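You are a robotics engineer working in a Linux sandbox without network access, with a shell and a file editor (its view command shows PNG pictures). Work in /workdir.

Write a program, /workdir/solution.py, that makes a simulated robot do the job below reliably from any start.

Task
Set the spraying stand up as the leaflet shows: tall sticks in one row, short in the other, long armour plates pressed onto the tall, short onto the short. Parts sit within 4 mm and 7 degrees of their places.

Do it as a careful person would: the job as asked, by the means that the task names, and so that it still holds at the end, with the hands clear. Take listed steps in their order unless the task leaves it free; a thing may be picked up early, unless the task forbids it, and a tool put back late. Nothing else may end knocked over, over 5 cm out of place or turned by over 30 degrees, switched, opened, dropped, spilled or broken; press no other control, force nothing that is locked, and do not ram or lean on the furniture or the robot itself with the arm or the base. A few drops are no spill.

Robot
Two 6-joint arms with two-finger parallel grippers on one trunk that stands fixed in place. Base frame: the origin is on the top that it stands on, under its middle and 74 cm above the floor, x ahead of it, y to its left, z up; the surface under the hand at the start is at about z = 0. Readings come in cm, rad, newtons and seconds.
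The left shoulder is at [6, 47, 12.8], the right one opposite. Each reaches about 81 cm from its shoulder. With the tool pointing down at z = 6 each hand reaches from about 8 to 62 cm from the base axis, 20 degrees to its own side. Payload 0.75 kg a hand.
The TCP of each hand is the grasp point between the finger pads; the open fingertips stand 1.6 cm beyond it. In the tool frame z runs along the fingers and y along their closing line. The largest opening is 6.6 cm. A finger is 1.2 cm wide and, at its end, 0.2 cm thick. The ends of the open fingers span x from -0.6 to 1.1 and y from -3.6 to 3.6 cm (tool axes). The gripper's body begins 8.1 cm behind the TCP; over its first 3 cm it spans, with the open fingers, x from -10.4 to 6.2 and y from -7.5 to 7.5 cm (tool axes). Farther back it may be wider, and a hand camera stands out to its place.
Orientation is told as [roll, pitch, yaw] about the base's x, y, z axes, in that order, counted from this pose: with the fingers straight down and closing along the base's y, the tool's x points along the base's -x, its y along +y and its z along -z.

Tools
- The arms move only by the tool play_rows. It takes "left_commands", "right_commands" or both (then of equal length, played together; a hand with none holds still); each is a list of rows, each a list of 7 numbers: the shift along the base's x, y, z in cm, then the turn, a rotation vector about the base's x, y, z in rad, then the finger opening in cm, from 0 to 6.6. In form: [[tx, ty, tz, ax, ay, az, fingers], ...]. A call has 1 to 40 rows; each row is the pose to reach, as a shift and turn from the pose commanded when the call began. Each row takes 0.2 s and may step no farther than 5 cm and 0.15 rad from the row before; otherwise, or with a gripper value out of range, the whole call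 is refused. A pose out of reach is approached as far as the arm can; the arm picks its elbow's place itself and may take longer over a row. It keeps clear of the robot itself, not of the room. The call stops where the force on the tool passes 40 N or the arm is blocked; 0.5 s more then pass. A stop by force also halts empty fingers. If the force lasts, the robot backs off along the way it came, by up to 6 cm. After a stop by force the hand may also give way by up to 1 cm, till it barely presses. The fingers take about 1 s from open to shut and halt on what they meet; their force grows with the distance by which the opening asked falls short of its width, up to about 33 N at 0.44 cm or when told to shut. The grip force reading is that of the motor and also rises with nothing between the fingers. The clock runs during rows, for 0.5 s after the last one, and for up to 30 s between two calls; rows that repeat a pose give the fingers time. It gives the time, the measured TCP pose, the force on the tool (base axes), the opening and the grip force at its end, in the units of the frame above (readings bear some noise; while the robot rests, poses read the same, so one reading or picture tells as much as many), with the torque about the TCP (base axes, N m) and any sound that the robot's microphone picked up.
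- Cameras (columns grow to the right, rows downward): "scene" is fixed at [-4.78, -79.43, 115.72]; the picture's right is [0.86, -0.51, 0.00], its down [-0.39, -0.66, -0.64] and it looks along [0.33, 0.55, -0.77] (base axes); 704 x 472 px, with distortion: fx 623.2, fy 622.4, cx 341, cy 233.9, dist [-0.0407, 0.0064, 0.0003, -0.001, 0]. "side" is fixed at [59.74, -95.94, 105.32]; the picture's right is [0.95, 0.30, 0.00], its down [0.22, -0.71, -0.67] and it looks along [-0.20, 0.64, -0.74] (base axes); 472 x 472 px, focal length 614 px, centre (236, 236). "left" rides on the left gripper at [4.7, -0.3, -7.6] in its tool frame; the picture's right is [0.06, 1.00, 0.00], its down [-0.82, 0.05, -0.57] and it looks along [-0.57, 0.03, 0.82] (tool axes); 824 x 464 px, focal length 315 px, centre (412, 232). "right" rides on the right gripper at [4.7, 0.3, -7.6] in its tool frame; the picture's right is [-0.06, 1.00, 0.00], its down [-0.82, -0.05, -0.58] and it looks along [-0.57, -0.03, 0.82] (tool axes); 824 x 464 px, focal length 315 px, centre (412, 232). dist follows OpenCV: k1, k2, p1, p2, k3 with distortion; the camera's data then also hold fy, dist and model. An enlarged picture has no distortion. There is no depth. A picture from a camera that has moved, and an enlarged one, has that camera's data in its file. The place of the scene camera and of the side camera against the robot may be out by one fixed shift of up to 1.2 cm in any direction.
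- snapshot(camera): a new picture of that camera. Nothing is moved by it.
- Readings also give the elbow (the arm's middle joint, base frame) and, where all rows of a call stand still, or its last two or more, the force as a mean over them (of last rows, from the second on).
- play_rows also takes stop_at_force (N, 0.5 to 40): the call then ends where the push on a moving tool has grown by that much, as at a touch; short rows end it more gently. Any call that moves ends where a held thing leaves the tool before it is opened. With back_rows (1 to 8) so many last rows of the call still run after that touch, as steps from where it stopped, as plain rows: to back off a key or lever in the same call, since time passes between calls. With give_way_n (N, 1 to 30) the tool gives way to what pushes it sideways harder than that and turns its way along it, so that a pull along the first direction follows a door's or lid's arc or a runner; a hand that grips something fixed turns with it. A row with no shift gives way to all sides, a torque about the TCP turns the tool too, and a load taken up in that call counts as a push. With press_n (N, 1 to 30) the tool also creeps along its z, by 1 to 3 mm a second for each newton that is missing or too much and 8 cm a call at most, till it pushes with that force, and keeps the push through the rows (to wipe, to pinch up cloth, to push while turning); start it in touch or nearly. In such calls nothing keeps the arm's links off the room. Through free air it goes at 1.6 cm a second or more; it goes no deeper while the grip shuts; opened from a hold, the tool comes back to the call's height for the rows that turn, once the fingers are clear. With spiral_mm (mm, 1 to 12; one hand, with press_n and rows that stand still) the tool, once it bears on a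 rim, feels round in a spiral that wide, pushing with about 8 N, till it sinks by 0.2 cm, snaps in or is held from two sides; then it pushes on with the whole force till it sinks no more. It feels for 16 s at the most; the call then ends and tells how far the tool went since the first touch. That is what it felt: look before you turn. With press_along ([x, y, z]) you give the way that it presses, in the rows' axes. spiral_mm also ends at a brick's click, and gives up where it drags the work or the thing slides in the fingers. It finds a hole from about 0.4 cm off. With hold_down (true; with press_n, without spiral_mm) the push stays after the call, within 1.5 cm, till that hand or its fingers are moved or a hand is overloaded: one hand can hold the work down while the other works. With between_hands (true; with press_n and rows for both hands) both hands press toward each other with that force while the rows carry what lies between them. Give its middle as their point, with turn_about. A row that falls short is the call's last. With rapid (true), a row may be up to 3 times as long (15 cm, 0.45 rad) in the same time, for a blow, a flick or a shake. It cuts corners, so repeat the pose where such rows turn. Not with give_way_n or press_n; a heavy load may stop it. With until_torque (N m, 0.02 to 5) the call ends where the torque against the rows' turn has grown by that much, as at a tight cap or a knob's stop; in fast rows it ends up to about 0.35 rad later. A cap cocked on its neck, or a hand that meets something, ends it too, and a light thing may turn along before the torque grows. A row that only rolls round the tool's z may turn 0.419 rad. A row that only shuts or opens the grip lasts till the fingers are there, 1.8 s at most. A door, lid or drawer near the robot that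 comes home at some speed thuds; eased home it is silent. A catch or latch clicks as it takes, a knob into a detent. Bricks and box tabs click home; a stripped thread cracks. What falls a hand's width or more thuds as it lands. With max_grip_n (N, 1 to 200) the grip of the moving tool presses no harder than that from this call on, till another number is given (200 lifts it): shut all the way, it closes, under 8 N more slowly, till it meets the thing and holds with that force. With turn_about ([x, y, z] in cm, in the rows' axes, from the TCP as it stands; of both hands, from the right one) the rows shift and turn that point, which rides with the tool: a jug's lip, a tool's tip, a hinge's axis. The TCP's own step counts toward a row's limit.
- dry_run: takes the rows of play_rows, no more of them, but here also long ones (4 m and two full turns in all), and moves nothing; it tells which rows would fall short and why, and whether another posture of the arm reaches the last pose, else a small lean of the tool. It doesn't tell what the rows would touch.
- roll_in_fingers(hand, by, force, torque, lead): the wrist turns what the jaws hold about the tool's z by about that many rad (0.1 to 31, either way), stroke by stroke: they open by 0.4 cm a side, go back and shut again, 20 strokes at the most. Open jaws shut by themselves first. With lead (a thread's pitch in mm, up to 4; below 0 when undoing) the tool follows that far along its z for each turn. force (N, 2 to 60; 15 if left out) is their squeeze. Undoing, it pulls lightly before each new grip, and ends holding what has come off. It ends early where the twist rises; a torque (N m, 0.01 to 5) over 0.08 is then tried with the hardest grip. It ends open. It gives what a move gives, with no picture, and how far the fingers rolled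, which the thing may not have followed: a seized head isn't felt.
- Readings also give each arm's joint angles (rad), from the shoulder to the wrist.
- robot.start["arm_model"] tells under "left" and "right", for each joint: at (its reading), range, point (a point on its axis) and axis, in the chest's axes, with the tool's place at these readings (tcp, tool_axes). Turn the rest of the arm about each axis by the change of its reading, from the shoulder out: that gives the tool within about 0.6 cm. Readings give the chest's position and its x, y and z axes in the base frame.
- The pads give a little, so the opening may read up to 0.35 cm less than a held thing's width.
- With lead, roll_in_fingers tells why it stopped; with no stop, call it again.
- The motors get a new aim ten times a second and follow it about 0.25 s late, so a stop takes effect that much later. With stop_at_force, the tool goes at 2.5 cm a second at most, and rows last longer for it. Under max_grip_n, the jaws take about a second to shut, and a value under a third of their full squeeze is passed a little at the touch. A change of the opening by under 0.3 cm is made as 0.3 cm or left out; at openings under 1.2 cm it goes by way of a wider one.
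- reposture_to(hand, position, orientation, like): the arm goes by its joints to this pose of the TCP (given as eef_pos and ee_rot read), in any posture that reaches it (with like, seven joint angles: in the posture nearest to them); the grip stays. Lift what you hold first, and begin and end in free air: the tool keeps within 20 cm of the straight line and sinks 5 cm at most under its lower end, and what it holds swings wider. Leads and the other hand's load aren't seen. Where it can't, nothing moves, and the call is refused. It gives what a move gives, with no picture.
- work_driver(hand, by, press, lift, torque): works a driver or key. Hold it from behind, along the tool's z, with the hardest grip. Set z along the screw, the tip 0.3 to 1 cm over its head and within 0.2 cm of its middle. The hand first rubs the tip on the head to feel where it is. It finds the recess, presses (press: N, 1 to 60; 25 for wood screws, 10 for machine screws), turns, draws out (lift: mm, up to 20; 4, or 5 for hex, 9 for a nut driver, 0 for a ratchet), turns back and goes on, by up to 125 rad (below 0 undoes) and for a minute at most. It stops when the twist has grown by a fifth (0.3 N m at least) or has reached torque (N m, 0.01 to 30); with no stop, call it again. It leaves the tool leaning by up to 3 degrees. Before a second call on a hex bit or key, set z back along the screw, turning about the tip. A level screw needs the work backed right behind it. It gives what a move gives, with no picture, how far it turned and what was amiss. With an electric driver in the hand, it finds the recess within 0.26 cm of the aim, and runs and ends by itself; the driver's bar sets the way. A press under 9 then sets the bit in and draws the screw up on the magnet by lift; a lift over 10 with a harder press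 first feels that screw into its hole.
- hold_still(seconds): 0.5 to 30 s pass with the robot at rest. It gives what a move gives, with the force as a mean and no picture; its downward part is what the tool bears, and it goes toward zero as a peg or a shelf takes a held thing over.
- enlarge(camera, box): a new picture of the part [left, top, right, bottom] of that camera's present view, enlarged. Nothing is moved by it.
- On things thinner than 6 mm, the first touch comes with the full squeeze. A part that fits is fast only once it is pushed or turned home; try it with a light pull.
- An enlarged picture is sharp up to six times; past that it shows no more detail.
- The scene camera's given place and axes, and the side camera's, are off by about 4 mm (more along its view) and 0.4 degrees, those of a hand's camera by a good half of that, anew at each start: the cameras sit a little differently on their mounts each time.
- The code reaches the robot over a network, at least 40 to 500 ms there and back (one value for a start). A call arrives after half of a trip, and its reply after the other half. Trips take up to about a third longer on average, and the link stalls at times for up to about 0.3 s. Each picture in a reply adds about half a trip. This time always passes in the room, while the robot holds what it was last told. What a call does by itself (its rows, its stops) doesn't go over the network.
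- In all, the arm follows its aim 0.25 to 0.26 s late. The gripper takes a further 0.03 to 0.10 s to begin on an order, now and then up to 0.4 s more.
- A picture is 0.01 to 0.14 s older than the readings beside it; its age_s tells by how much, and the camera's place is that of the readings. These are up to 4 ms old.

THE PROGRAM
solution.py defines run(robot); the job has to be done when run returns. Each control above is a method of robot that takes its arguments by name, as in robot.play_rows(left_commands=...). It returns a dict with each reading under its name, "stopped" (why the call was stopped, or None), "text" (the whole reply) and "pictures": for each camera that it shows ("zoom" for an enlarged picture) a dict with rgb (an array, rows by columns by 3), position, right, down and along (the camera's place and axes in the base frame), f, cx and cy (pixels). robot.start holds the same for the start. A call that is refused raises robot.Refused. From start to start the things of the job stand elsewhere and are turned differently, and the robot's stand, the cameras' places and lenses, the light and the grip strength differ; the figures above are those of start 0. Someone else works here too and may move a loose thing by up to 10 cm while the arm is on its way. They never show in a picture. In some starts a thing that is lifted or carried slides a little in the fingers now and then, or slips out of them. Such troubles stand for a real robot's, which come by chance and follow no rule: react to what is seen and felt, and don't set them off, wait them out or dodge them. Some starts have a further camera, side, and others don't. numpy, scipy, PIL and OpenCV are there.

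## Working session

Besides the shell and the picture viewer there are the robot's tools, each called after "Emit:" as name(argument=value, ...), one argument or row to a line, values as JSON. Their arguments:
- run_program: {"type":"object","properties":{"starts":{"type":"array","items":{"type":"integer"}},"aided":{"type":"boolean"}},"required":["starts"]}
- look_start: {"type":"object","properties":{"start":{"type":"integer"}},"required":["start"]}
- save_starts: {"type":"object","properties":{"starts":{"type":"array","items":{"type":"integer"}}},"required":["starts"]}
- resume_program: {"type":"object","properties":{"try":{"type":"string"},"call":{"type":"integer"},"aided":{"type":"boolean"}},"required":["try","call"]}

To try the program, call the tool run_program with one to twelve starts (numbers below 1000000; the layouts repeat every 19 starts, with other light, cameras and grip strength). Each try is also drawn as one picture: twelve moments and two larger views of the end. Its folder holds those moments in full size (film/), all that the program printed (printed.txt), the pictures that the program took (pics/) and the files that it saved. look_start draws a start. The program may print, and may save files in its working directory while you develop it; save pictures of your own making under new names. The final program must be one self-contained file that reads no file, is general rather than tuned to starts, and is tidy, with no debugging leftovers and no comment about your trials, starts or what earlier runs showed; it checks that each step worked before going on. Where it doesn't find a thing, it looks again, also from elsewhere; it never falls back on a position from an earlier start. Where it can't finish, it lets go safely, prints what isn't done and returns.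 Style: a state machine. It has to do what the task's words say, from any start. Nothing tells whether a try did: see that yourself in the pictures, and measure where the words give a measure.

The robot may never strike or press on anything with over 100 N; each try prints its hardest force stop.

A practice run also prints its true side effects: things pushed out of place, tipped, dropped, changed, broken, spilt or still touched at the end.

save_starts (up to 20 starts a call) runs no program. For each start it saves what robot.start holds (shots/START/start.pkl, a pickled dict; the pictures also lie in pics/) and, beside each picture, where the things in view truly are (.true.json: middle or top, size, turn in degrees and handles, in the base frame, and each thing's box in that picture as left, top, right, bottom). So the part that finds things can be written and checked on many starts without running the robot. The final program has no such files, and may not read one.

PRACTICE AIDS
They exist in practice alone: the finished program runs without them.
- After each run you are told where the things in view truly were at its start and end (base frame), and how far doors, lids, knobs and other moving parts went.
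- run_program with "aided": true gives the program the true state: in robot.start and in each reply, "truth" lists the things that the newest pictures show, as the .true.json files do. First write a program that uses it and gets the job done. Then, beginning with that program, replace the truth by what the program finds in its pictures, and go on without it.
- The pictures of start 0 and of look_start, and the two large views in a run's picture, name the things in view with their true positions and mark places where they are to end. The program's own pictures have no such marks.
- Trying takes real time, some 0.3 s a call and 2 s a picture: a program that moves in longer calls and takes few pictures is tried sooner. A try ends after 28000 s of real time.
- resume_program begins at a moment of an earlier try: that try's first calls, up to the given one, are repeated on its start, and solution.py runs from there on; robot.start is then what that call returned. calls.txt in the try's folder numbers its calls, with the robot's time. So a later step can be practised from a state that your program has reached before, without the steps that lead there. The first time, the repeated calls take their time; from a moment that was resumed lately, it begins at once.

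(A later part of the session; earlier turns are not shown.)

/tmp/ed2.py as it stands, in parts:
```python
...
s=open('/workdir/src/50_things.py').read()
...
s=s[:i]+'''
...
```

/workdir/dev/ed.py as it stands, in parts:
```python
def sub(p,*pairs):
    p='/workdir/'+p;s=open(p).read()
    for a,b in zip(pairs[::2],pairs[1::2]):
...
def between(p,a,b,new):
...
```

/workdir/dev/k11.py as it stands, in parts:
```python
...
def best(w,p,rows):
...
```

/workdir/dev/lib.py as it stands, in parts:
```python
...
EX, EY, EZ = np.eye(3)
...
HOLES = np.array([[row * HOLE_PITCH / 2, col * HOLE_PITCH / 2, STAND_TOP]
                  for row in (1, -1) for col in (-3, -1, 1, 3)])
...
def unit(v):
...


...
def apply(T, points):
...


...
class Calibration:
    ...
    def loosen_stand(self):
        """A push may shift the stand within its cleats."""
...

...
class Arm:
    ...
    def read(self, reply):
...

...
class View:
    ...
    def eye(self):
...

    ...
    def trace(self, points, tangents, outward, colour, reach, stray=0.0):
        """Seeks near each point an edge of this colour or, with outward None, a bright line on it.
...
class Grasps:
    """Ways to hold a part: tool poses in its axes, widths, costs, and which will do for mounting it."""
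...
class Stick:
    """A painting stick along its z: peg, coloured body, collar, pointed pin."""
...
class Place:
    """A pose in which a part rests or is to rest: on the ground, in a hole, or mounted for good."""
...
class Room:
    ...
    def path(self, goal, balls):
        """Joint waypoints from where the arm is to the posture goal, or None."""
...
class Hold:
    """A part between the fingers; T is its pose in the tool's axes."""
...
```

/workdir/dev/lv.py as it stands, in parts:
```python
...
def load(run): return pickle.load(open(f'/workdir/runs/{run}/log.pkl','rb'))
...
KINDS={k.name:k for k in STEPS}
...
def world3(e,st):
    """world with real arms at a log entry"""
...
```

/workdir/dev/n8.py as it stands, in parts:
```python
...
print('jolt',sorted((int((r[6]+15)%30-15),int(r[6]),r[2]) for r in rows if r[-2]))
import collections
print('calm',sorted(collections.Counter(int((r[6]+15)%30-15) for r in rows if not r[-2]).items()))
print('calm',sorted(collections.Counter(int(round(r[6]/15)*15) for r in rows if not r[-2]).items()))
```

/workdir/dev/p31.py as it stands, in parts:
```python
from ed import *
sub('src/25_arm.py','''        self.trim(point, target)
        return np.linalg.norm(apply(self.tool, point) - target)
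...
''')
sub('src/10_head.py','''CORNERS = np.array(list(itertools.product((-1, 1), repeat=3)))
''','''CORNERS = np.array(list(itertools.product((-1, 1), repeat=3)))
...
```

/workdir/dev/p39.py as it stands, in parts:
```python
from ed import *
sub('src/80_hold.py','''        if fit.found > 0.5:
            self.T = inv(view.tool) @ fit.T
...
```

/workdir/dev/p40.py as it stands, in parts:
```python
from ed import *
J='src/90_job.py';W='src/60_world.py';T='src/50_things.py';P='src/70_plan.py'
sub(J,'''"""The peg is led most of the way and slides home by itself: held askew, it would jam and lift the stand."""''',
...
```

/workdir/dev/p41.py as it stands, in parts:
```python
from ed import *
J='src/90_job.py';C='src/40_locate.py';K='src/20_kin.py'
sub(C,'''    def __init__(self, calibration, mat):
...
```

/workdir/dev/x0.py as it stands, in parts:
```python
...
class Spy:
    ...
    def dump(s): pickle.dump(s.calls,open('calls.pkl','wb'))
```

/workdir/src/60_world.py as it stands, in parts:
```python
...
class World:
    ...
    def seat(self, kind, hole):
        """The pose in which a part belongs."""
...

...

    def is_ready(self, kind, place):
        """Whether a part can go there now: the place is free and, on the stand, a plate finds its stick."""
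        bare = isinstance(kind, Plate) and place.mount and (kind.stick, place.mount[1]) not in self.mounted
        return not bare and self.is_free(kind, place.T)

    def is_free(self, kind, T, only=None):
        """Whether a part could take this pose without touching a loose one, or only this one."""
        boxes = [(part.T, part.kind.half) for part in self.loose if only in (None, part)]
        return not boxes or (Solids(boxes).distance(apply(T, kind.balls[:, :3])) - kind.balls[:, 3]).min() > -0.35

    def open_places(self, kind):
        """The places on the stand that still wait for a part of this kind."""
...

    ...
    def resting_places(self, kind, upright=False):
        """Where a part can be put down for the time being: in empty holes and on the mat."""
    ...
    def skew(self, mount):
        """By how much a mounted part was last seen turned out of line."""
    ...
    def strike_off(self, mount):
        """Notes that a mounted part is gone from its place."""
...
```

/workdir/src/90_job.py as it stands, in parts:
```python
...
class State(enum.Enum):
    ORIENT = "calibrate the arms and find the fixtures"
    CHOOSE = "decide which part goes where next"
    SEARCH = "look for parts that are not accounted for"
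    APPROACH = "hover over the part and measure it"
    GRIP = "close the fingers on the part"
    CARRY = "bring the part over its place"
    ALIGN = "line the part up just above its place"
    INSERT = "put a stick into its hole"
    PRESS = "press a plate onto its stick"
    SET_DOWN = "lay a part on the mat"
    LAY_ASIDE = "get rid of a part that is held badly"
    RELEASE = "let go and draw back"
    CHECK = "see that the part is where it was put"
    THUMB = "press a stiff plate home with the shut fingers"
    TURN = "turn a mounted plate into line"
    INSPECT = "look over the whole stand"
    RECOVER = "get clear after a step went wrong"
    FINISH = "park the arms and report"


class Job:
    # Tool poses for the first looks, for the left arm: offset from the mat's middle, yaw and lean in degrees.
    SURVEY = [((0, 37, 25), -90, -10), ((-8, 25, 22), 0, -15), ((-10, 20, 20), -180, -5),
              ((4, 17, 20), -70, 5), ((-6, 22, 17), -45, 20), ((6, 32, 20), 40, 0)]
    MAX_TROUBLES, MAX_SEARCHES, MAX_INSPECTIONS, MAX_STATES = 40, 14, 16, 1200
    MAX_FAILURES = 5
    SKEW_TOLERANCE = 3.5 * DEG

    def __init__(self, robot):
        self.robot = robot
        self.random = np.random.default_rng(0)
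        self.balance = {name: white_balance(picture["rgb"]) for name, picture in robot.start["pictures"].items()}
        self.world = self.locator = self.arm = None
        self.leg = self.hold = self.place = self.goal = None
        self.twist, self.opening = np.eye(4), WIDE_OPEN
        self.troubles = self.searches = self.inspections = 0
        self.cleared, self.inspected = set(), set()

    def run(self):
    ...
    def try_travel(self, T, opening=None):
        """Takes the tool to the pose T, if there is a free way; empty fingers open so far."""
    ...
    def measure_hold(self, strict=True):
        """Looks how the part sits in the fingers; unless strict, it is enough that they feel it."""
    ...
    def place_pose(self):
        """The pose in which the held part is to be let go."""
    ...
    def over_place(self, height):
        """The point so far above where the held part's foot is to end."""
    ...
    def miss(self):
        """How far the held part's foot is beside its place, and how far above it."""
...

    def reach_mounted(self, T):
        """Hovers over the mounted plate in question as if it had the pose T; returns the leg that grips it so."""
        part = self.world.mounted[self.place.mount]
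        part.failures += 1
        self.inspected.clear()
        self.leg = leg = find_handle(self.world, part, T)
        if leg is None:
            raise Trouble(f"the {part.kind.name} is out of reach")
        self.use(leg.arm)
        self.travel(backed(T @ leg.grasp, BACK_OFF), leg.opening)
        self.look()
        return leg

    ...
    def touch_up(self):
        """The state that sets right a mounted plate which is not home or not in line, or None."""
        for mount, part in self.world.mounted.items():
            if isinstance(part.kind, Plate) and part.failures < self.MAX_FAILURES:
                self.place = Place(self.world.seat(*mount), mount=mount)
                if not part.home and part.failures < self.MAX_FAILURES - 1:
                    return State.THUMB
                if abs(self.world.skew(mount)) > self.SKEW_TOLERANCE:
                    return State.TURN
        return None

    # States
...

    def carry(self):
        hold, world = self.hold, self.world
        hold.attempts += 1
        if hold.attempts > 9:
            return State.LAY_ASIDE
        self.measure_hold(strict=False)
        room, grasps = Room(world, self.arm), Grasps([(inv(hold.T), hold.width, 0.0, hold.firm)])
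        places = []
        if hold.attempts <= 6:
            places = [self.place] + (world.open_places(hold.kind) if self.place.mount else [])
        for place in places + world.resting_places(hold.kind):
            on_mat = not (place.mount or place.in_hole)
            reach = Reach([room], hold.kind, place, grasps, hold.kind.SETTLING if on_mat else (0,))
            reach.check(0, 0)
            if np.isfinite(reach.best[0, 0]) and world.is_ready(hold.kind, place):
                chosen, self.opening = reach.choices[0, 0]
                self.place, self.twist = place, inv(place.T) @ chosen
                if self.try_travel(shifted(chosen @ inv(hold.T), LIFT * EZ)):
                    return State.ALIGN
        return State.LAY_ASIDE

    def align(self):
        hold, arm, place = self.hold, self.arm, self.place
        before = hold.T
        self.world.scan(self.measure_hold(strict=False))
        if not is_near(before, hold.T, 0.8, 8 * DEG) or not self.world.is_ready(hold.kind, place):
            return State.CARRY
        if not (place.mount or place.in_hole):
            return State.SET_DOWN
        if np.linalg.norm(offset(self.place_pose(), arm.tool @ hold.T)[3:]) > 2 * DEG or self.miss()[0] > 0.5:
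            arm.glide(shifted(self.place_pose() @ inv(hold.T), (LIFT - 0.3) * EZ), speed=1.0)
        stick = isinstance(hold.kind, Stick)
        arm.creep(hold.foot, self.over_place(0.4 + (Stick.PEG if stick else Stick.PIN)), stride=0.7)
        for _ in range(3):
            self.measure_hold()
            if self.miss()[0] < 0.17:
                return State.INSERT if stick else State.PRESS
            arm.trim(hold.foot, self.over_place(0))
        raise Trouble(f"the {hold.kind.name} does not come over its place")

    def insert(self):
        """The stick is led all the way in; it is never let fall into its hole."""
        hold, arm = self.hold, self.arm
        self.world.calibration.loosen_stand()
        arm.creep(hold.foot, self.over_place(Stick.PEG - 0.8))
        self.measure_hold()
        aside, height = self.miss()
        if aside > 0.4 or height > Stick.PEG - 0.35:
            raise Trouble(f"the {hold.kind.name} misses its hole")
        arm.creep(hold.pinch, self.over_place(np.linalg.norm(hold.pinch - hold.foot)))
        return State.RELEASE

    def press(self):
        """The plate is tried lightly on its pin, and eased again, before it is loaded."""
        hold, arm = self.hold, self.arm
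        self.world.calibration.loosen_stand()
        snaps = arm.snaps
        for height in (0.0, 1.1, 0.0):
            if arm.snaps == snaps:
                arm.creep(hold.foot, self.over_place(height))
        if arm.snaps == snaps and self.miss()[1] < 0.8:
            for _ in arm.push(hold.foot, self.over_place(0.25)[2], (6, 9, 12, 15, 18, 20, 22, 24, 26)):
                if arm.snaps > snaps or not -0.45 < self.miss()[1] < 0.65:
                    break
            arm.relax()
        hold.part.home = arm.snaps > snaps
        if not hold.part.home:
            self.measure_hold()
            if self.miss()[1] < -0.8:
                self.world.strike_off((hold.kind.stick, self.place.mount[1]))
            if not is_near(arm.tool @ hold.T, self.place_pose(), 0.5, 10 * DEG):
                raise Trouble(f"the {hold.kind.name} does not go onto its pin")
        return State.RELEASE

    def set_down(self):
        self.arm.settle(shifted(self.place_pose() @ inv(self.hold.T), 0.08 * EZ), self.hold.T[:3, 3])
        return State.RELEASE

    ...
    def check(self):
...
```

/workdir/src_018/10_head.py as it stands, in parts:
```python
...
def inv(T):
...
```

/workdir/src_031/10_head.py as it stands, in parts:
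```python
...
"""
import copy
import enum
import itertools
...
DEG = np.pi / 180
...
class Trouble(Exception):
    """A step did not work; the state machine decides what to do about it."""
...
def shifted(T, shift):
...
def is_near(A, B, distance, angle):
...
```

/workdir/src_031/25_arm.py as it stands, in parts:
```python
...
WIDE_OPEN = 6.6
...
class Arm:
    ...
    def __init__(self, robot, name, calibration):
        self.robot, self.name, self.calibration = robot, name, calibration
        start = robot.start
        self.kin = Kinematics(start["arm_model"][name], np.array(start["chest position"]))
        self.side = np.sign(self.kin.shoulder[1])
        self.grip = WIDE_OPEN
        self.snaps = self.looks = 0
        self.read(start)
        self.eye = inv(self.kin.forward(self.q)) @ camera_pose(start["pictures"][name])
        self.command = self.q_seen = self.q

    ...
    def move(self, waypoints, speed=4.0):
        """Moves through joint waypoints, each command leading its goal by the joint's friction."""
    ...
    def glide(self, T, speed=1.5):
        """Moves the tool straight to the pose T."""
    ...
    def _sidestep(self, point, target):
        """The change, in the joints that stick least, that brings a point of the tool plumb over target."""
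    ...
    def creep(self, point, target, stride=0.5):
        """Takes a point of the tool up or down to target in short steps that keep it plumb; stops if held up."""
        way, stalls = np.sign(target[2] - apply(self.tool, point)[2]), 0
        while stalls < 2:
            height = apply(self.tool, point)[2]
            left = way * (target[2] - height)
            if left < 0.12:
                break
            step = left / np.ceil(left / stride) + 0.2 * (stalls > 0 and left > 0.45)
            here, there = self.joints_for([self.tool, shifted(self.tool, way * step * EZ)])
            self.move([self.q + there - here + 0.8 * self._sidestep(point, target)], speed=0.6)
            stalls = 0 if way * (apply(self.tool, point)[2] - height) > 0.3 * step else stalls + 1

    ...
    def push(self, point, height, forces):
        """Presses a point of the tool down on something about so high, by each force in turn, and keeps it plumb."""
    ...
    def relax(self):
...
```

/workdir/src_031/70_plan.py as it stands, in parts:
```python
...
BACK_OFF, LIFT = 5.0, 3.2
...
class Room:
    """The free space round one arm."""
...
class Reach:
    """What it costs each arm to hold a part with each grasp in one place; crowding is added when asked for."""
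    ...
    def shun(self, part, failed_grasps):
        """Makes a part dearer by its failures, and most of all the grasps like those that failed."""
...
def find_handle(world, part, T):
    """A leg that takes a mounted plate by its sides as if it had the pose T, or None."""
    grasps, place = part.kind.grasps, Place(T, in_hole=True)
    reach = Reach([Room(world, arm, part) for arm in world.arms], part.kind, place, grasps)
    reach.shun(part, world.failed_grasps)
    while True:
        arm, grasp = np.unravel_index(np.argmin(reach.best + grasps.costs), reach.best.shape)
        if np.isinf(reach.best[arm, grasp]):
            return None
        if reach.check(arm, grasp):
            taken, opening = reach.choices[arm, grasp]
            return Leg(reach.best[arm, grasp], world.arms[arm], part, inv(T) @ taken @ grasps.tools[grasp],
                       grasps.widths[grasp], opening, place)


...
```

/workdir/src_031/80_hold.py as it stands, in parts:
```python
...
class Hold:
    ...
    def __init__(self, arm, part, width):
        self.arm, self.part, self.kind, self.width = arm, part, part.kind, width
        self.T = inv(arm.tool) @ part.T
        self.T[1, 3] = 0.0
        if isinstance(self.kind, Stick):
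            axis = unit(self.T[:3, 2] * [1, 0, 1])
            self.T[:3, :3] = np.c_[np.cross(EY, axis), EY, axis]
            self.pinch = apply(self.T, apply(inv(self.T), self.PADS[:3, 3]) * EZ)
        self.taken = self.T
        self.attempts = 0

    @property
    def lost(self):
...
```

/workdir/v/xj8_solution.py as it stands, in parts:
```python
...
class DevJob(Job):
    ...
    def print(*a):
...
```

```bash
cd /workdir/dev; cat > t2.py <<'E'
from lv import *
import re,glob,os,collections
rows=[]
for d in sorted(sum((glob.glob(f'/workdir/runs/{p}_start*') for p in sys.argv[1].split(',')),[])):
    if not os.path.exists(d+'/calls.pkl') or not os.path.exists(d+'/trace.txt'): continue
    C=pickle.load(open(d+'/calls.pkl','rb'));L=pickle.load(open(d+'/log.pkl','rb'));st=int(d.split('start')[-1])
    for m in re.finditer(r'ALIGN>INSERT call (\d+)-(\d+) look (\d+).*\nINSERT>RELEASE call (\d+)-(\d+) look (\d+)',open(d+'/trace.txt').read()):
        a0,b0,l0,a,b,lk=map(int,m.groups());e=L[lk-1];S=e['stand'];h=e['arm']
        w,arm=world3(e,st);k=KINDS[e['hold'][0]];HT=e['hold'][1]
        pinch=apply(HT,apply(inv(HT),Hold.PADS[:3,3])*EZ);foot=apply(HT,-k.half*EZ);c=(e['tool']@HT)[:3,3]
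        hole=apply(S,HOLES[np.linalg.norm(apply(S,HOLES)[:,:2]-c[:2],axis=1).argmin()])
        if np.linalg.norm((hole-c)[:2])>1: continue
        rad=unit((hole-arm.kin.shoulder)*[1,1,0]);B=np.array([rad,np.cross(EZ,rad),EZ]);seq=[]
        for i in range(a0,b):
            if C[i][0]!='play_rows': seq.append(None);continue
            r=C[i][2];arm.read(r);T=arm.tool
            seq.append((B@(apply(T,pinch)-hole-(np.linalg.norm(pinch-foot)-k.PEG)*EZ),B@(apply(T,foot)-hole+k.PEG*EZ),arm.q,i>=a,np.array(C[i][1][h+'_commands'][-1])))
        rows.append(dict(run=d[-11:],b=b,kind=k.name[0],h=h,seq=seq,z=B@T[:3,2],B=B))
pickle.dump(rows,open('/workdir/v/t2.pkl','wb'))
E
python3 t2.py 030,031; python3 - <<'E'
import pickle,numpy as np,collections
np.set_printoptions(precision=2,suppress=True,linewidth=200)
R=pickle.load(open('/workdir/v/t2.pkl','rb'));print(len(R))
for k in 'ts':
  for h in('left','right'):
    S=[r for r in R if r['kind']==k and r['h']==h]
    if len(S)<5: continue
    print(k,h,len(S),'toolz',np.mean([r['z'] for r in S],0))
    for lo,hi in[(1.8,2.4),(1.2,1.8),(.6,1.2),(.2,.6),(-.5,.2)]:
        P=np.array([np.r_[s[0][:2],s[1][:2]] for r in S for s in r['seq'] if s and lo<s[0][2]<=hi]);print('  ',lo,hi,len(P),'pinch',P.mean(0)[:2],P.std(0)[:2],'foot',P.mean(0)[2:],P.std(0)[2:])
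for r in R[40:48]:
    q=[s for s in r['seq'] if s];print(r['kind'],r['h'][0],' | '.join(f"{b[0]} {np.int_((b[2]-a[2])[:5]*1000)}" for a,b in list(zip(q,q[1:]))[-5:]))
E
```

```text
180
t left 89 toolz [ 0.44 -0.01 -0.88]
   1.8 2.4 99 pinch [-0.1   0.05] [0.13 0.13] foot [-0.12  0.03] [0.14 0.09]
   1.2 1.8 197 pinch [-0.11  0.09] [0.11 0.1 ] foot [-0.12  0.05] [0.13 0.08]
   0.6 1.2 112 pinch [-0.11  0.05] [0.12 0.1 ] foot [-0.11  0.01] [0.11 0.04]
   0.2 0.6 67 pinch [-0.18  0.03] [0.13 0.08] foot [-0.19  0.01] [0.14 0.04]
   -0.5 0.2 277 pinch [-0.14  0.04] [0.11 0.08] foot [-0.11  0.  ] [0.14 0.04]
t right 6 toolz [ 0.3  -0.27 -0.7 ]
   1.8 2.4 8 pinch [0.02 0.16] [0.08 0.09] foot [-0.01  0.18] [0.11 0.09]
   1.2 1.8 10 pinch [-0.03  0.02] [0.12 0.07] foot [-0.11  0.07] [0.17 0.08]
   0.6 1.2 9 pinch [-0.02 -0.03] [0.08 0.06] foot [-0.07  0.01] [0.04 0.04]
   0.2 0.6 2 pinch [-0.1  -0.01] [0.02 0.11] foot [-0.18  0.06] [0.1  0.01]
   -0.5 0.2 17 pinch [-0.07 -0.  ] [0.06 0.06] foot [-0.13 -0.  ] [0.05 0.04]
s right 84 toolz [ 0.26 -0.18 -0.94]
   1.8 2.4 137 pinch [-0.11 -0.02] [0.15 0.08] foot [-0.15 -0.05] [0.17 0.07]
   1.2 1.8 185 pinch [-0.08  0.  ] [0.14 0.08] foot [-0.11 -0.02] [0.16 0.07]
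   0.6 1.2 113 pinch [-0.09  0.05] [0.1  0.07] foot [-0.1   0.03] [0.09 0.05]
   0.2 0.6 73 pinch [-0.12  0.07] [0.08 0.07] foot [-0.13  0.05] [0.07 0.05]
   -0.5 0.2 278 pinch [-0.11  0.06] [0.06 0.05] foot [-0.11  0.04] [0.07 0.05]
t l [0.02 0.15 0.01] [  0   0  10   4 -14] | [0.   0.12 0.09] [ 0 -5  8  3 -8] | [-0.01  0.13  0.09] [ 0  0  0 -1  0] | [-0.05  0.13  0.06] [ 0  0  0 -1  1] | [-0.07  0.13  0.07] [ 0  0 -1  0  3]
t l [-0.17  0.12  0.01] [  0   4   8   1 -10] | [-0.11  0.12  0.06] [ 0 -1  1  0 -5] | [-0.12  0.08  0.03] [ 1  0  1 -2 -1] | [-0.12  0.08  0.03] [0 0 0 0 0] | [-0.14  0.05  0.07] [ 0  0 -1  0  2]
t l [ 0.04 -0.08  0.  ] [  0   0  13   0 -13] | [0.05 0.   0.  ] [-1 -3  6 -2 -7] | [ 0.02  0.   -0.02] [ 0 -1  4  0 -2] | [0.01 0.   0.04] [ 0 -1  0  0  0] | [-0.02  0.01  0.  ] [  0  -5  11  -1 -10]
t l [-0.3   0.05  0.03] [  0   6   8   0 -10] | [-0.28  0.05  0.09] [ 0 -1  1  1 -2] | [-0.32  0.03  0.06] [0 0 1 1 0] | [-0.35  0.03  0.07] [ 0 -1  1  0  0] | [-0.39  0.04  0.06] [0 0 0 0 3]
s r [-0.12  0.17  0.13] [ 2  0 10 -7 -8] | [-0.12  0.14  0.13] [0 0 0 0 0] | [-0.13  0.15  0.11] [ 0  0  2  1 -2] | [-0.15  0.15  0.06] [0 0 0 0 0] | [-0.28  0.13  0.05] [-1  0 -2  7  8]
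s r [-0.06  0.04 -0.13] [  0   0  18   3 -11] | [-0.05  0.04 -0.15] [ 0  0  0  0 -1] | [-0.07  0.04 -0.15] [ 0 -1  2  0 -1] | [-0.08  0.04 -0.15] [ 0  0 -1  0  1] | [-0.07  0.05 -0.14] [ 0  1 -2  1  2]
s r [-0.14  0.06  0.  ] [  0   3  10   0 -17] | [-0.14  0.08 -0.02] [0 0 0 1 0] | [-0.15  0.03 -0.02] [-1  0  0  0  1] | [-0.14  0.03 -0.02] [0 0 0 0 0] | [-0.17  0.02 -0.02] [0 0 0 0 1]
s r [-0.12  0.02  0.08] [ -1   8   6   0 -13] | [-0.13  0.04  0.  ] [ 0  0  2  1 -4] | [-0.14  0.02 -0.01] [-1  0  0  1  0] | [-0.14  0.02 -0.01] [0 0 0 0 0] | [-0.14  0.02 -0.01] [0 0 0 0 0]
```

```bash
cd /workdir/dev; cat > t3.py <<'E'
from lv import *
import re,glob,os
# where do ejected sticks come to rest (mat frame)?
for d in sorted(sum((glob.glob(f'/workdir/runs/{p}_start*') for p in sys.argv[1].split(',')),[])):
    if not os.path.exists(d+'/calls.pkl') or not os.path.exists(d+'/trace.txt'): continue
    C=pickle.load(open(d+'/calls.pkl','rb'));L=pickle.load(open(d+'/log.pkl','rb'))
    if not L or not C[5][2].get('truth'): continue
    M=L[-1]['mat'];seen={};lf=L[-1]['leaflet']
    for i,(f,k,r) in enumerate(C):
        for t in r.get('truth') or []:
            if 'stick' in t['name'] and t['tilt']>45 and t['centre'][2]<4.5:
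                key=(t['name'][0],*np.round(t['centre'],0));seen.setdefault(key,[0,t,i])[0]+=1
    out=[f"{t['name'][0]}{apply(inv(M),t['centre']).round(1).tolist()} y{t['yaw']:.0f} n{n}" for n,t,i in seen.values() if n>8]
    done=[l for l in open(d+'/printed.txt') if 'Not done' in l or 'set up' in l]
    if out: print(d[-11:],'OK' if done and 'set up' in done[-1] else 'no' if done else '??','leaf',None if lf is None else apply(inv(M),lf[:3,3])[:2].round(1),'mat',M[:2,3].round(0),'; '.join(out[:5]))
E
python3 t3.py 016,018,019,024,028,029,030,031,032,033 | cut -c1-260
```

```text
018_start21 no leaf [18.7 -9. ] mat [36. -5.] t[-7.1, 8.4, 1.4] y-98 n379; t[-7.1, 8.5, 1.4] y-98 n11
018_start25 OK leaf [19.7 -3.2] mat [30.  1.] t[-3.0, 15.1, 1.4] y-29 n34
019_start37 no leaf [18.7 -4.8] mat [36.  0.] t[-0.5, 25.8, 1.4] y-168 n46; s[-0.3, -30.0, 1.4] y-1 n41; s[-10.6, -10.6, 1.4] y-150 n68; s[-6.4, -4.6, 1.4] y-95 n9
019_start38 OK leaf [18.   1.7] mat [ 36. -10.] t[3.9, -6.9, 3.9] y-107 n86; t[-8.4, -5.3, 1.4] y150 n11
019_start39 no leaf [19.3  4.7] mat [36. -4.] t[9.9, -7.5, 3.9] y27 n20; t[7.9, 14.6, 1.4] y61 n21
019_start41 no leaf [17.3  5.7] mat [36.  0.] t[4.1, -0.8, 3.8] y-123 n24; t[2.3, 9.1, 3.9] y-104 n57; t[15.3, -6.5, 0.6] y1 n106
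019_start42 no leaf [18.3  0.5] mat [35. -4.] t[3.6, 28.9, 2.3] y-106 n79; t[16.2, 7.5, 0.6] y1 n265; t[7.6, -3.9, 3.8] y149 n210; t[-4.4, 16.5, 1.4] y121 n11
019_start44 OK leaf [19.6 -3.2] mat [30.  1.] t[5.1, -2.9, 3.8] y-5 n88; t[7.6, -3.3, 3.8] y175 n17; t[-5.1, 16.5, 1.4] y149 n17; s[-3.8, -9.2, 1.4] y-63 n61; s[-11.0, 4.1, 1.4] y149 n14
019_start48 no leaf [18.3 -5.3] mat [36.  0.] s[5.6, 1.1, 3.8] y165 n113; s[-27.0, -26.0, 0.6] y-131 n52; s[-11.4, 4.3, 1.4] y-60 n13
019_start50 no leaf [17.7 -1.3] mat [31.  0.] t[16.4, -3.1, 0.6] y-180 n132; t[14.3, 5.5, 1.4] y35 n131; t[5.7, -8.8, 3.9] y24 n78
019_start51 no leaf [18.7  6.5] mat [30.  0.] t[5.6, 6.6, 3.8] y-111 n58; t[2.5, -16.1, 2.5] y166 n87; t[14.1, 20.9, 1.8] y74 n42
028_start52 no leaf [18.3 -1. ] mat [35.  0.] s[6.5, -1.3, 3.8] y145 n18
028_start54 no leaf [19.3  0.8] mat [36. -4.] s[6.6, 5.4, 4.1] y79 n89
029_start64 no leaf [18.3 -0.5] mat [36.  0.] t[17.0, 5.6, 0.6] y5 n104; t[-8.4, 12.6, 1.4] y-29 n14; s[4.5, 0.4, 3.8] y-168 n13; s[-11.6, -5.3, 1.4] y-150 n1095
029_start65 OK leaf [18.7 -5. ] mat [36. -6.] s[1.6, -9.9, 3.9] y110 n65
029_start66 no leaf [19.4 -2.8] mat [30.  0.] t[16.9, -2.4, 0.6] y175 n45; t[18.6, -0.9, 0.6] y3 n208; t[17.0, 5.8, 0.6] y-20 n90; t[-11.0, 11.7, 1.4] y151 n29; t[5.1, 4.9, 3.8] y100 n45
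029_start67 no leaf [18.3 -5.3] mat [36.  0.] s[-6.0, -1.7, 1.4] y-69 n35; s[-6.1, -1.7, 1.4] y-69 n51; s[7.2, -1.9, 3.8] y-69 n670; s[-10.9, -10.1, 1.4] y30 n10; s[-3.9, -18.6, 1.4] y-98 n16
029_start68 no leaf [19.3  5.8] mat [36.  0.] s[6.8, -7.6, 3.8] y-148 n59; s[1.8, 20.9, 1.4] y75 n10; s[6.6, 6.5, 3.8] y-17 n107; s[6.6, -7.3, 3.8] y-150 n10; s[-8.0, -0.3, 1.4] y60 n32
029_start69 OK leaf [17.7 -1.3] mat [31.  0.] s[6.9, -1.1, 3.8] y-46 n80; s[7.4, -1.9, 4.3] y-47 n51; s[7.6, -1.6, 3.8] y-34 n17; s[-8.3, -7.4, 1.4] y0 n10
029_start70 no leaf [18.7  6.7] mat [30.  0.] t[16.7, -8.6, 0.6] y178 n2112; s[7.8, 5.8, 3.8] y117 n212; s[7.8, 5.2, 3.8] y128 n1559
029_start71 OK leaf [18.3 -1. ] mat [35. -2.] s[2.8, 7.7, 3.8] y-60 n69; s[-10.6, 11.6, 1.4] y150 n12; s[2.3, -9.3, 4.0] y144 n48; s[-10.7, -8.8, 1.4] y33 n44
029_start72 no leaf [18.7 -1.7] mat [36. -5.] t[16.9, -5.1, 0.6] y14 n70; t[5.0, 6.4, 3.8] y-146 n40; t[-10.8, 4.7, 1.4] y-120 n10; t[6.7, -3.7, 3.8] y154 n126; t[16.9, 1.6, 0.6] y3 n169
029_start73 no leaf [19.7  0.8] mat [36. -6.] t[4.4, -9.3, 3.9] y-81 n142; t[16.0, 1.7, 0.6] y-4 n169
029_start74 no leaf [17.7  5.5] mat [ 35. -10.] t[4.1, -2.9, 3.8] y-154 n30; t[17.4, 4.9, 0.6] y177 n76
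029_start75 no leaf [18.7 -5. ] mat [36.  0.] s[-13.2, -6.8, 1.4] y-6 n34; s[6.0, -3.2, 3.8] y-63 n1141; s[5.9, -3.2, 3.8] y-62 n174; s[-8.5, 1.7, 1.4] y54 n23; s[-11.2, 12.0, 1.4] y29 n12
030_start82 OK leaf [19.7 -3.3] mat [30.  0.] t[5.5, 14.7, 2.6] y-128 n111; t[-10.8, 7.3, 1.4] y30 n10
031_start95 no leaf [18.  2.] mat [ 36. -10.] t[3.8, -8.7, 3.9] y111 n158; s[6.5, 4.3, 3.8] y-61 n80; t[1.7, 17.5, 1.5] y-179 n174; s[-8.6, 14.1, 1.4] y-59 n12; t[-8.3, 13.8, 1.8] y1 n16
031_start99 no leaf [18.3  0.3] mat [36. -4.] t[15.9, 7.1, 0.6] y3 n80
032_start89 ?? leaf [18.7  6.7] mat [31.  0.] t[16.6, -6.7, 0.6] y171 n697; t[-87.4, 11.2, -73.4] y-17 n696
033_start76 ?? leaf [18.   1.7] mat [ 34. -10.] t[18.2, 18.2, 0.6] y-2 n75; t[10.7, 0.0, 3.8] y-13 n461; t[5.6, -2.4, 3.8] y-128 n46; t[-13.5, -18.7, 1.4] y33 n17; s[-7.7, 4.2, 1.4] y179 n182
033_start79 ?? leaf [17.4  5.5] mat [36.  2.] t[15.8, 8.0, 0.6] y1 n84; s[1.5, -2.9, 3.8] y-3 n84; t[16.1, -7.5, 0.6] y-179 n82; t[-12.3, -25.7, 1.4] y-139 n39; s[-4.1, 7.2, 1.4] y-131 n82
033_start80 ?? leaf [18.3  0.3] mat [36. -4.] t[16.4, 8.9, 0.6] y2 n132; s[6.1, -15.8, 1.4] y-37 n132; s[10.0, -4.6, 3.8] y-155 n111; s[6.2, 4.7, 3.8] y104 n131; t[5.0, -6.5, 3.8] y146 n87
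033_start82 ?? leaf [19.7 -3.3] mat [30.  0.] t[-11.5, 3.4, 1.4] y-47 n37; t[-4.5, 17.3, 1.4] y150 n10
033_start84 ?? leaf [18.7 -5.2] mat [35. -4.] t[13.9, -14.7, 1.4] y77 n9; t[6.4, -0.1, 3.8] y115 n91; t[5.3, 4.8, 3.8] y117 n62; s[0.5, 7.0, 4.0] y130 n167; t[-10.5, -18.1, 1.4] y60 n17
033_start89 ?? leaf [18.7  6.7] mat [31.  0.] t[5.1, -16.7, 1.4] y-74 n13; t[5.8, 6.2, 3.8] y31 n45; t[13.7, -4.1, 2.7] y63 n89; t[-12.1, -15.4, 1.4] y30 n10; t[-11.5, -20.6, 1.4] y-122 n10
033_start96 ?? leaf [19.3  4.7] mat [36. -6.] t[16.0, -1.4, 0.6] y-178 n50; t[3.4, 6.7, 3.9] y-72 n21; t[17.8, 2.2, 0.6] y-11 n46; s[6.6, -0.5, 3.8] y82 n100; t[18.0, 2.1, 0.6] y-10 n19
```

```bash
cd /workdir/dev; python3 t2.py 028,030,031,033; python3 - <<'E'
import pickle,numpy as np,collections
np.set_printoptions(precision=3,suppress=True,linewidth=200)
R=pickle.load(open('/workdir/v/t2.pkl','rb'));print(len(R))
for name,lo,hi in(('free',1.55,3),('in',0.3,1.4),('last',-0.3,0.3)):
  for key in(('t','left'),('s','right')):
    X=[];Y=[];Q=[]
    for r in R:
        if (r['kind'],r['h'])!=key: continue
        q=[s for s in r['seq'] if s]
        for z,a,b in zip(q,q[1:],q[2:]):
            dz=b[1][2]-a[1][2]
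            if -0.9<dz<-0.2 and lo<b[1][2]<hi:
                j=0 if name=='last' else 1
                X.append([1,dz+0.5,a[j][0],a[1][2]-z[1][2]>-0.15]);Y.append(b[j][0]);Q.append(np.r_[b[4][:3]@r['B'].T,b[j]-a[j]])
    X,Y=np.array(X),np.array(Y);c=np.linalg.lstsq(X,Y,rcond=None)[0]
    print(name,key,len(Y),'mean %.3f sd %.3f'%(Y.mean(),Y.std()),'coef',c,'res %.3f'%(Y-X@c).std(),'cmd/actual',np.mean(Q,0))
E
```

```text
386
free ('t', 'left') 29 mean -0.062 sd 0.121 coef [-0.125  0.349  0.051  0.045] res 0.105 cmd/actual [-0.096  0.014 -0.897 -0.067  0.015 -0.402]
free ('s', 'right') 20 mean -0.030 sd 0.103 coef [-0.156  0.632  0.528  0.046] res 0.055 cmd/actual [-0.097 -0.013 -0.773 -0.031  0.007 -0.338]
in ('t', 'left') 312 mean -0.129 sd 0.121 coef [-0.079  0.378  0.825  0.038] res 0.079 cmd/actual [-0.098  0.003 -0.636 -0.065 -0.008 -0.525]
in ('s', 'right') 369 mean -0.094 sd 0.081 coef [-0.076  0.185  0.584  0.028] res 0.064 cmd/actual [-0.165 -0.019 -0.666 -0.043  0.02  -0.483]
last ('t', 'left') 209 mean -0.146 sd 0.118 coef [-0.033  0.271  0.796  0.028] res 0.067 cmd/actual [-0.027 -0.011 -0.6    0.011 -0.002 -0.459]
last ('s', 'right') 214 mean -0.107 sd 0.062 coef [-0.053  0.067  0.604  0.043] res 0.040 cmd/actual [-0.059 -0.013 -0.548 -0.006  0.002 -0.425]
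```

```bash
cd /workdir/dev; python3 - <<'E'
from ed import *
sub('src/10_head.py','import copy\n','import collections\nimport copy\n')
sub('src/25_arm.py',
'''        self.snaps = self.looks = 0
''','''        self.snaps = self.looks = 0
        self.drift = 0.1
''',
'''        """Takes a point of the tool up or down to target in short steps that keep it plumb; stops if held up."""
        way, stalls = np.sign(target[2] - apply(self.tool, point)[2]), 0
''','''        """Takes a point of the tool up or down to target in short steps that keep it plumb; stops if held up.

        On its way down the arm drifts towards its shoulder, so each step aims farther out by what the last ones missed.
        """
        way, stalls = np.sign(target[2] - apply(self.tool, point)[2]), 0
        outward = (way < 0) * unit((target - self.kin.shoulder) * [1, 1, 0])
''',
'''            self.move([self.q + there - here + 0.8 * self._sidestep(point, target)], speed=0.6)
''','''            self.move([self.q + there - here + 0.8 * self._sidestep(point, target + self.drift * outward)], speed=0.6)
            self.drift = np.clip(self.drift + 0.5 * (target - apply(self.tool, point)) @ outward, -0.1, 0.4)
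''')
sub('src/80_hold.py',
'''        self.attempts = 0

''','''        self.attempts, self.snaps = 0, arm.snaps

    @property
    def snapped(self):
        """Whether the part has been heard to click home."""
        return self.arm.snaps > self.snaps

''')
sub('src/60_world.py',
'''    def is_ready(self, kind, place):
        """Whether a part can go there now: the place is free and, on the stand, a plate finds its stick."""
        bare = isinstance(kind, Plate) and place.mount and (kind.stick, place.mount[1]) not in self.mounted
        return not bare and self.is_free(kind, place.T)
''','''    def is_ready(self, kind, place):
        """Whether a part can go there now: the place is free and, on the stand, a plate finds its stick."""
        bare = isinstance(kind, Plate) and place.mount and (kind.stick, place.mount[1]) not in self.mounted
        return not bare and self.is_free(kind, place.T)

    def untried_places(self, kind):
        """The open places for plates of this kind on whose sticks no plate has been tried yet."""
        sticks = {hole: part for (other, hole), part in self.mounted.items() if other is kind.stick and not part.home}
        return [place for place in self.open_places(kind) if place.mount[1] in sticks]
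''')
sub('src/90_job.py',
'''    PRESS = "press a plate onto its stick"
''','''    TRY_ON = "try a plate lightly on a stick"
    PRESS = "press a plate onto its stick"
''',
'''    MAX_FAILURES = 5
''','''    MAX_FAILURES = 5
    MAX_TOUCH_UPS = {State.THUMB: 3, State.TURN: 12}
''',
'''        self.twist, self.opening = np.eye(4), WIDE_OPEN
''','''        self.twist, self.opening, self.passing = np.eye(4), WIDE_OPEN, False
''',
'''        self.cleared, self.inspected = set(), set()
''','''        self.cleared, self.inspected, self.touch_ups = set(), set(), collections.Counter()
''',
'''        part.failures += 1
        self.inspected.clear()
        self.leg = leg = find_handle''','''        self.inspected.clear()
        self.leg = leg = find_handle''',
'''    def reach_mounted(self, T):
''','''    def bring_over(self, place, max_cost=np.inf):
        """Carries the held part over this place, if that is ready for it and in reach."""
        hold, room = self.hold, Room(self.world, self.arm)
        grasps = Grasps([(inv(hold.T), hold.width, 0.0, hold.firm)])
        reach = Reach([room], hold.kind, place, grasps, (0,) if place.mount or place.in_hole else hold.kind.SETTLING)
        reach.check(0, 0)
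        if reach.best[0, 0] >= max_cost or not self.world.is_ready(hold.kind, place):
            return False
        chosen, self.opening = reach.choices[0, 0]
        self.place, self.twist = place, inv(place.T) @ chosen
        return self.try_travel(shifted(chosen @ inv(hold.T), LIFT * EZ))

    def reach_mounted(self, T):
''',
'''            if isinstance(part.kind, Plate) and part.failures < self.MAX_FAILURES:
                self.place = Place(self.world.seat(*mount), mount=mount)
                if not part.home and part.failures < self.MAX_FAILURES - 1:
                    return State.THUMB
                if abs(self.world.skew(mount)) > self.SKEW_TOLERANCE:
                    return State.TURN
        return None
''','''            needs = {State.THUMB: not part.home, State.TURN: abs(self.world.skew(mount)) > self.SKEW_TOLERANCE}
            for state, most in self.MAX_TOUCH_UPS.items():
                if isinstance(part.kind, Plate) and needs[state] and self.touch_ups[part, state] < most:
                    self.touch_ups[part, state] += 1
                    self.place = Place(self.world.seat(*mount), mount=mount)
                    return state
        return None
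''',
'''                return State.INSERT if stick else State.PRESS
''','''                return State.INSERT if stick else State.TRY_ON
''',
'''self.over_place(np.linalg.norm(hold.pinch - hold.foot)))
''','''self.over_place(np.linalg.norm(hold.pinch - hold.foot) - 0.05))
''')
between('src/90_job.py','    def carry(self):','    def align(self):','''    def carry(self):
        """On the way to its own stick, a plate is tried on those that have not borne one yet."""
        hold, world, goal = self.hold, self.world, self.leg.place
        hold.attempts += 1
        if hold.attempts > 9:
            return State.LAY_ASIDE
        self.measure_hold(strict=False)
        untried = world.untried_places(hold.kind) if isinstance(hold.kind, Plate) and goal.mount else []
        self.passing = hold.attempts <= 2 and any(self.bring_over(place, 6.0) for place in untried
                                                  if place.mount != goal.mount)
        places = [goal] + (world.open_places(hold.kind) if goal.mount else []) if hold.attempts <= 6 else []
        if self.passing or any(map(self.bring_over, places + world.resting_places(hold.kind))):
            return State.ALIGN
        return State.LAY_ASIDE

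''')
between('src/90_job.py','    def press(self):','    def set_down(self):','''    def try_on(self):
        """A light touch beds the stick in its hole; the plate is eased again before it is loaded or moves on."""
        hold, arm = self.hold, self.arm
        self.world.calibration.loosen_stand()
        self.world.mounted[hold.kind.stick, self.place.mount[1]].home = True
        arm.creep(hold.foot, self.over_place(0))
        if not hold.snapped:
            arm.creep(hold.foot, self.over_place(Stick.PIN + (0.3 if self.passing else 0.1)))
        if hold.snapped or not self.passing:
            return State.PRESS
        arm.glide(shifted(arm.tool, (LIFT - self.miss()[1]) * EZ), speed=1.0)
        hold.attempts -= 1
        return State.CARRY

    def press(self):
        hold, arm = self.hold, self.arm
        if not hold.snapped or self.miss()[1] > 0.4:
            arm.creep(hold.foot, self.over_place(0))
        if not hold.snapped and self.miss()[1] < 0.8:
            for _ in arm.push(hold.foot, self.over_place(0.25)[2], (6, 9, 12, 15, 18, 20, 22, 24, 26)):
                if hold.snapped or not -0.45 < self.miss()[1] < 0.65:
                    break
            arm.relax()
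        hold.part.home = hold.snapped
        if not hold.snapped:
            self.measure_hold()
            if self.miss()[1] < -0.4:
                self.world.strike_off((hold.kind.stick, self.place.mount[1]))
                raise Trouble(f"the {hold.kind.name} finds no stick under it")
            if not is_near(arm.tool @ hold.T, self.place_pose(), 0.5, 10 * DEG):
                raise Trouble(f"the {hold.kind.name} does not go onto its pin")
        return State.RELEASE

''')
sub('src/70_plan.py','''    reach.shun(part, world.failed_grasps)
    while True:''','''    reach.shun(part, world.failed_grasps)
    while True:''')
E
cd ..; dev/build.sh dev/dbg.py dev/stop.py; awk 'length>120{print FILENAME": "FNR}' src/*.py; python3 dev/unused.py; cat dev/stop.py
```

```text
oddness {'T'}
end_on {'eye', 'T'}
def orient
def choose
def approach
def carry
def align
def try_on
def set_down
def lay_aside
def release
def thumb
def inspect
def recover
def finish
Job.MAX_TROUBLES=12
```

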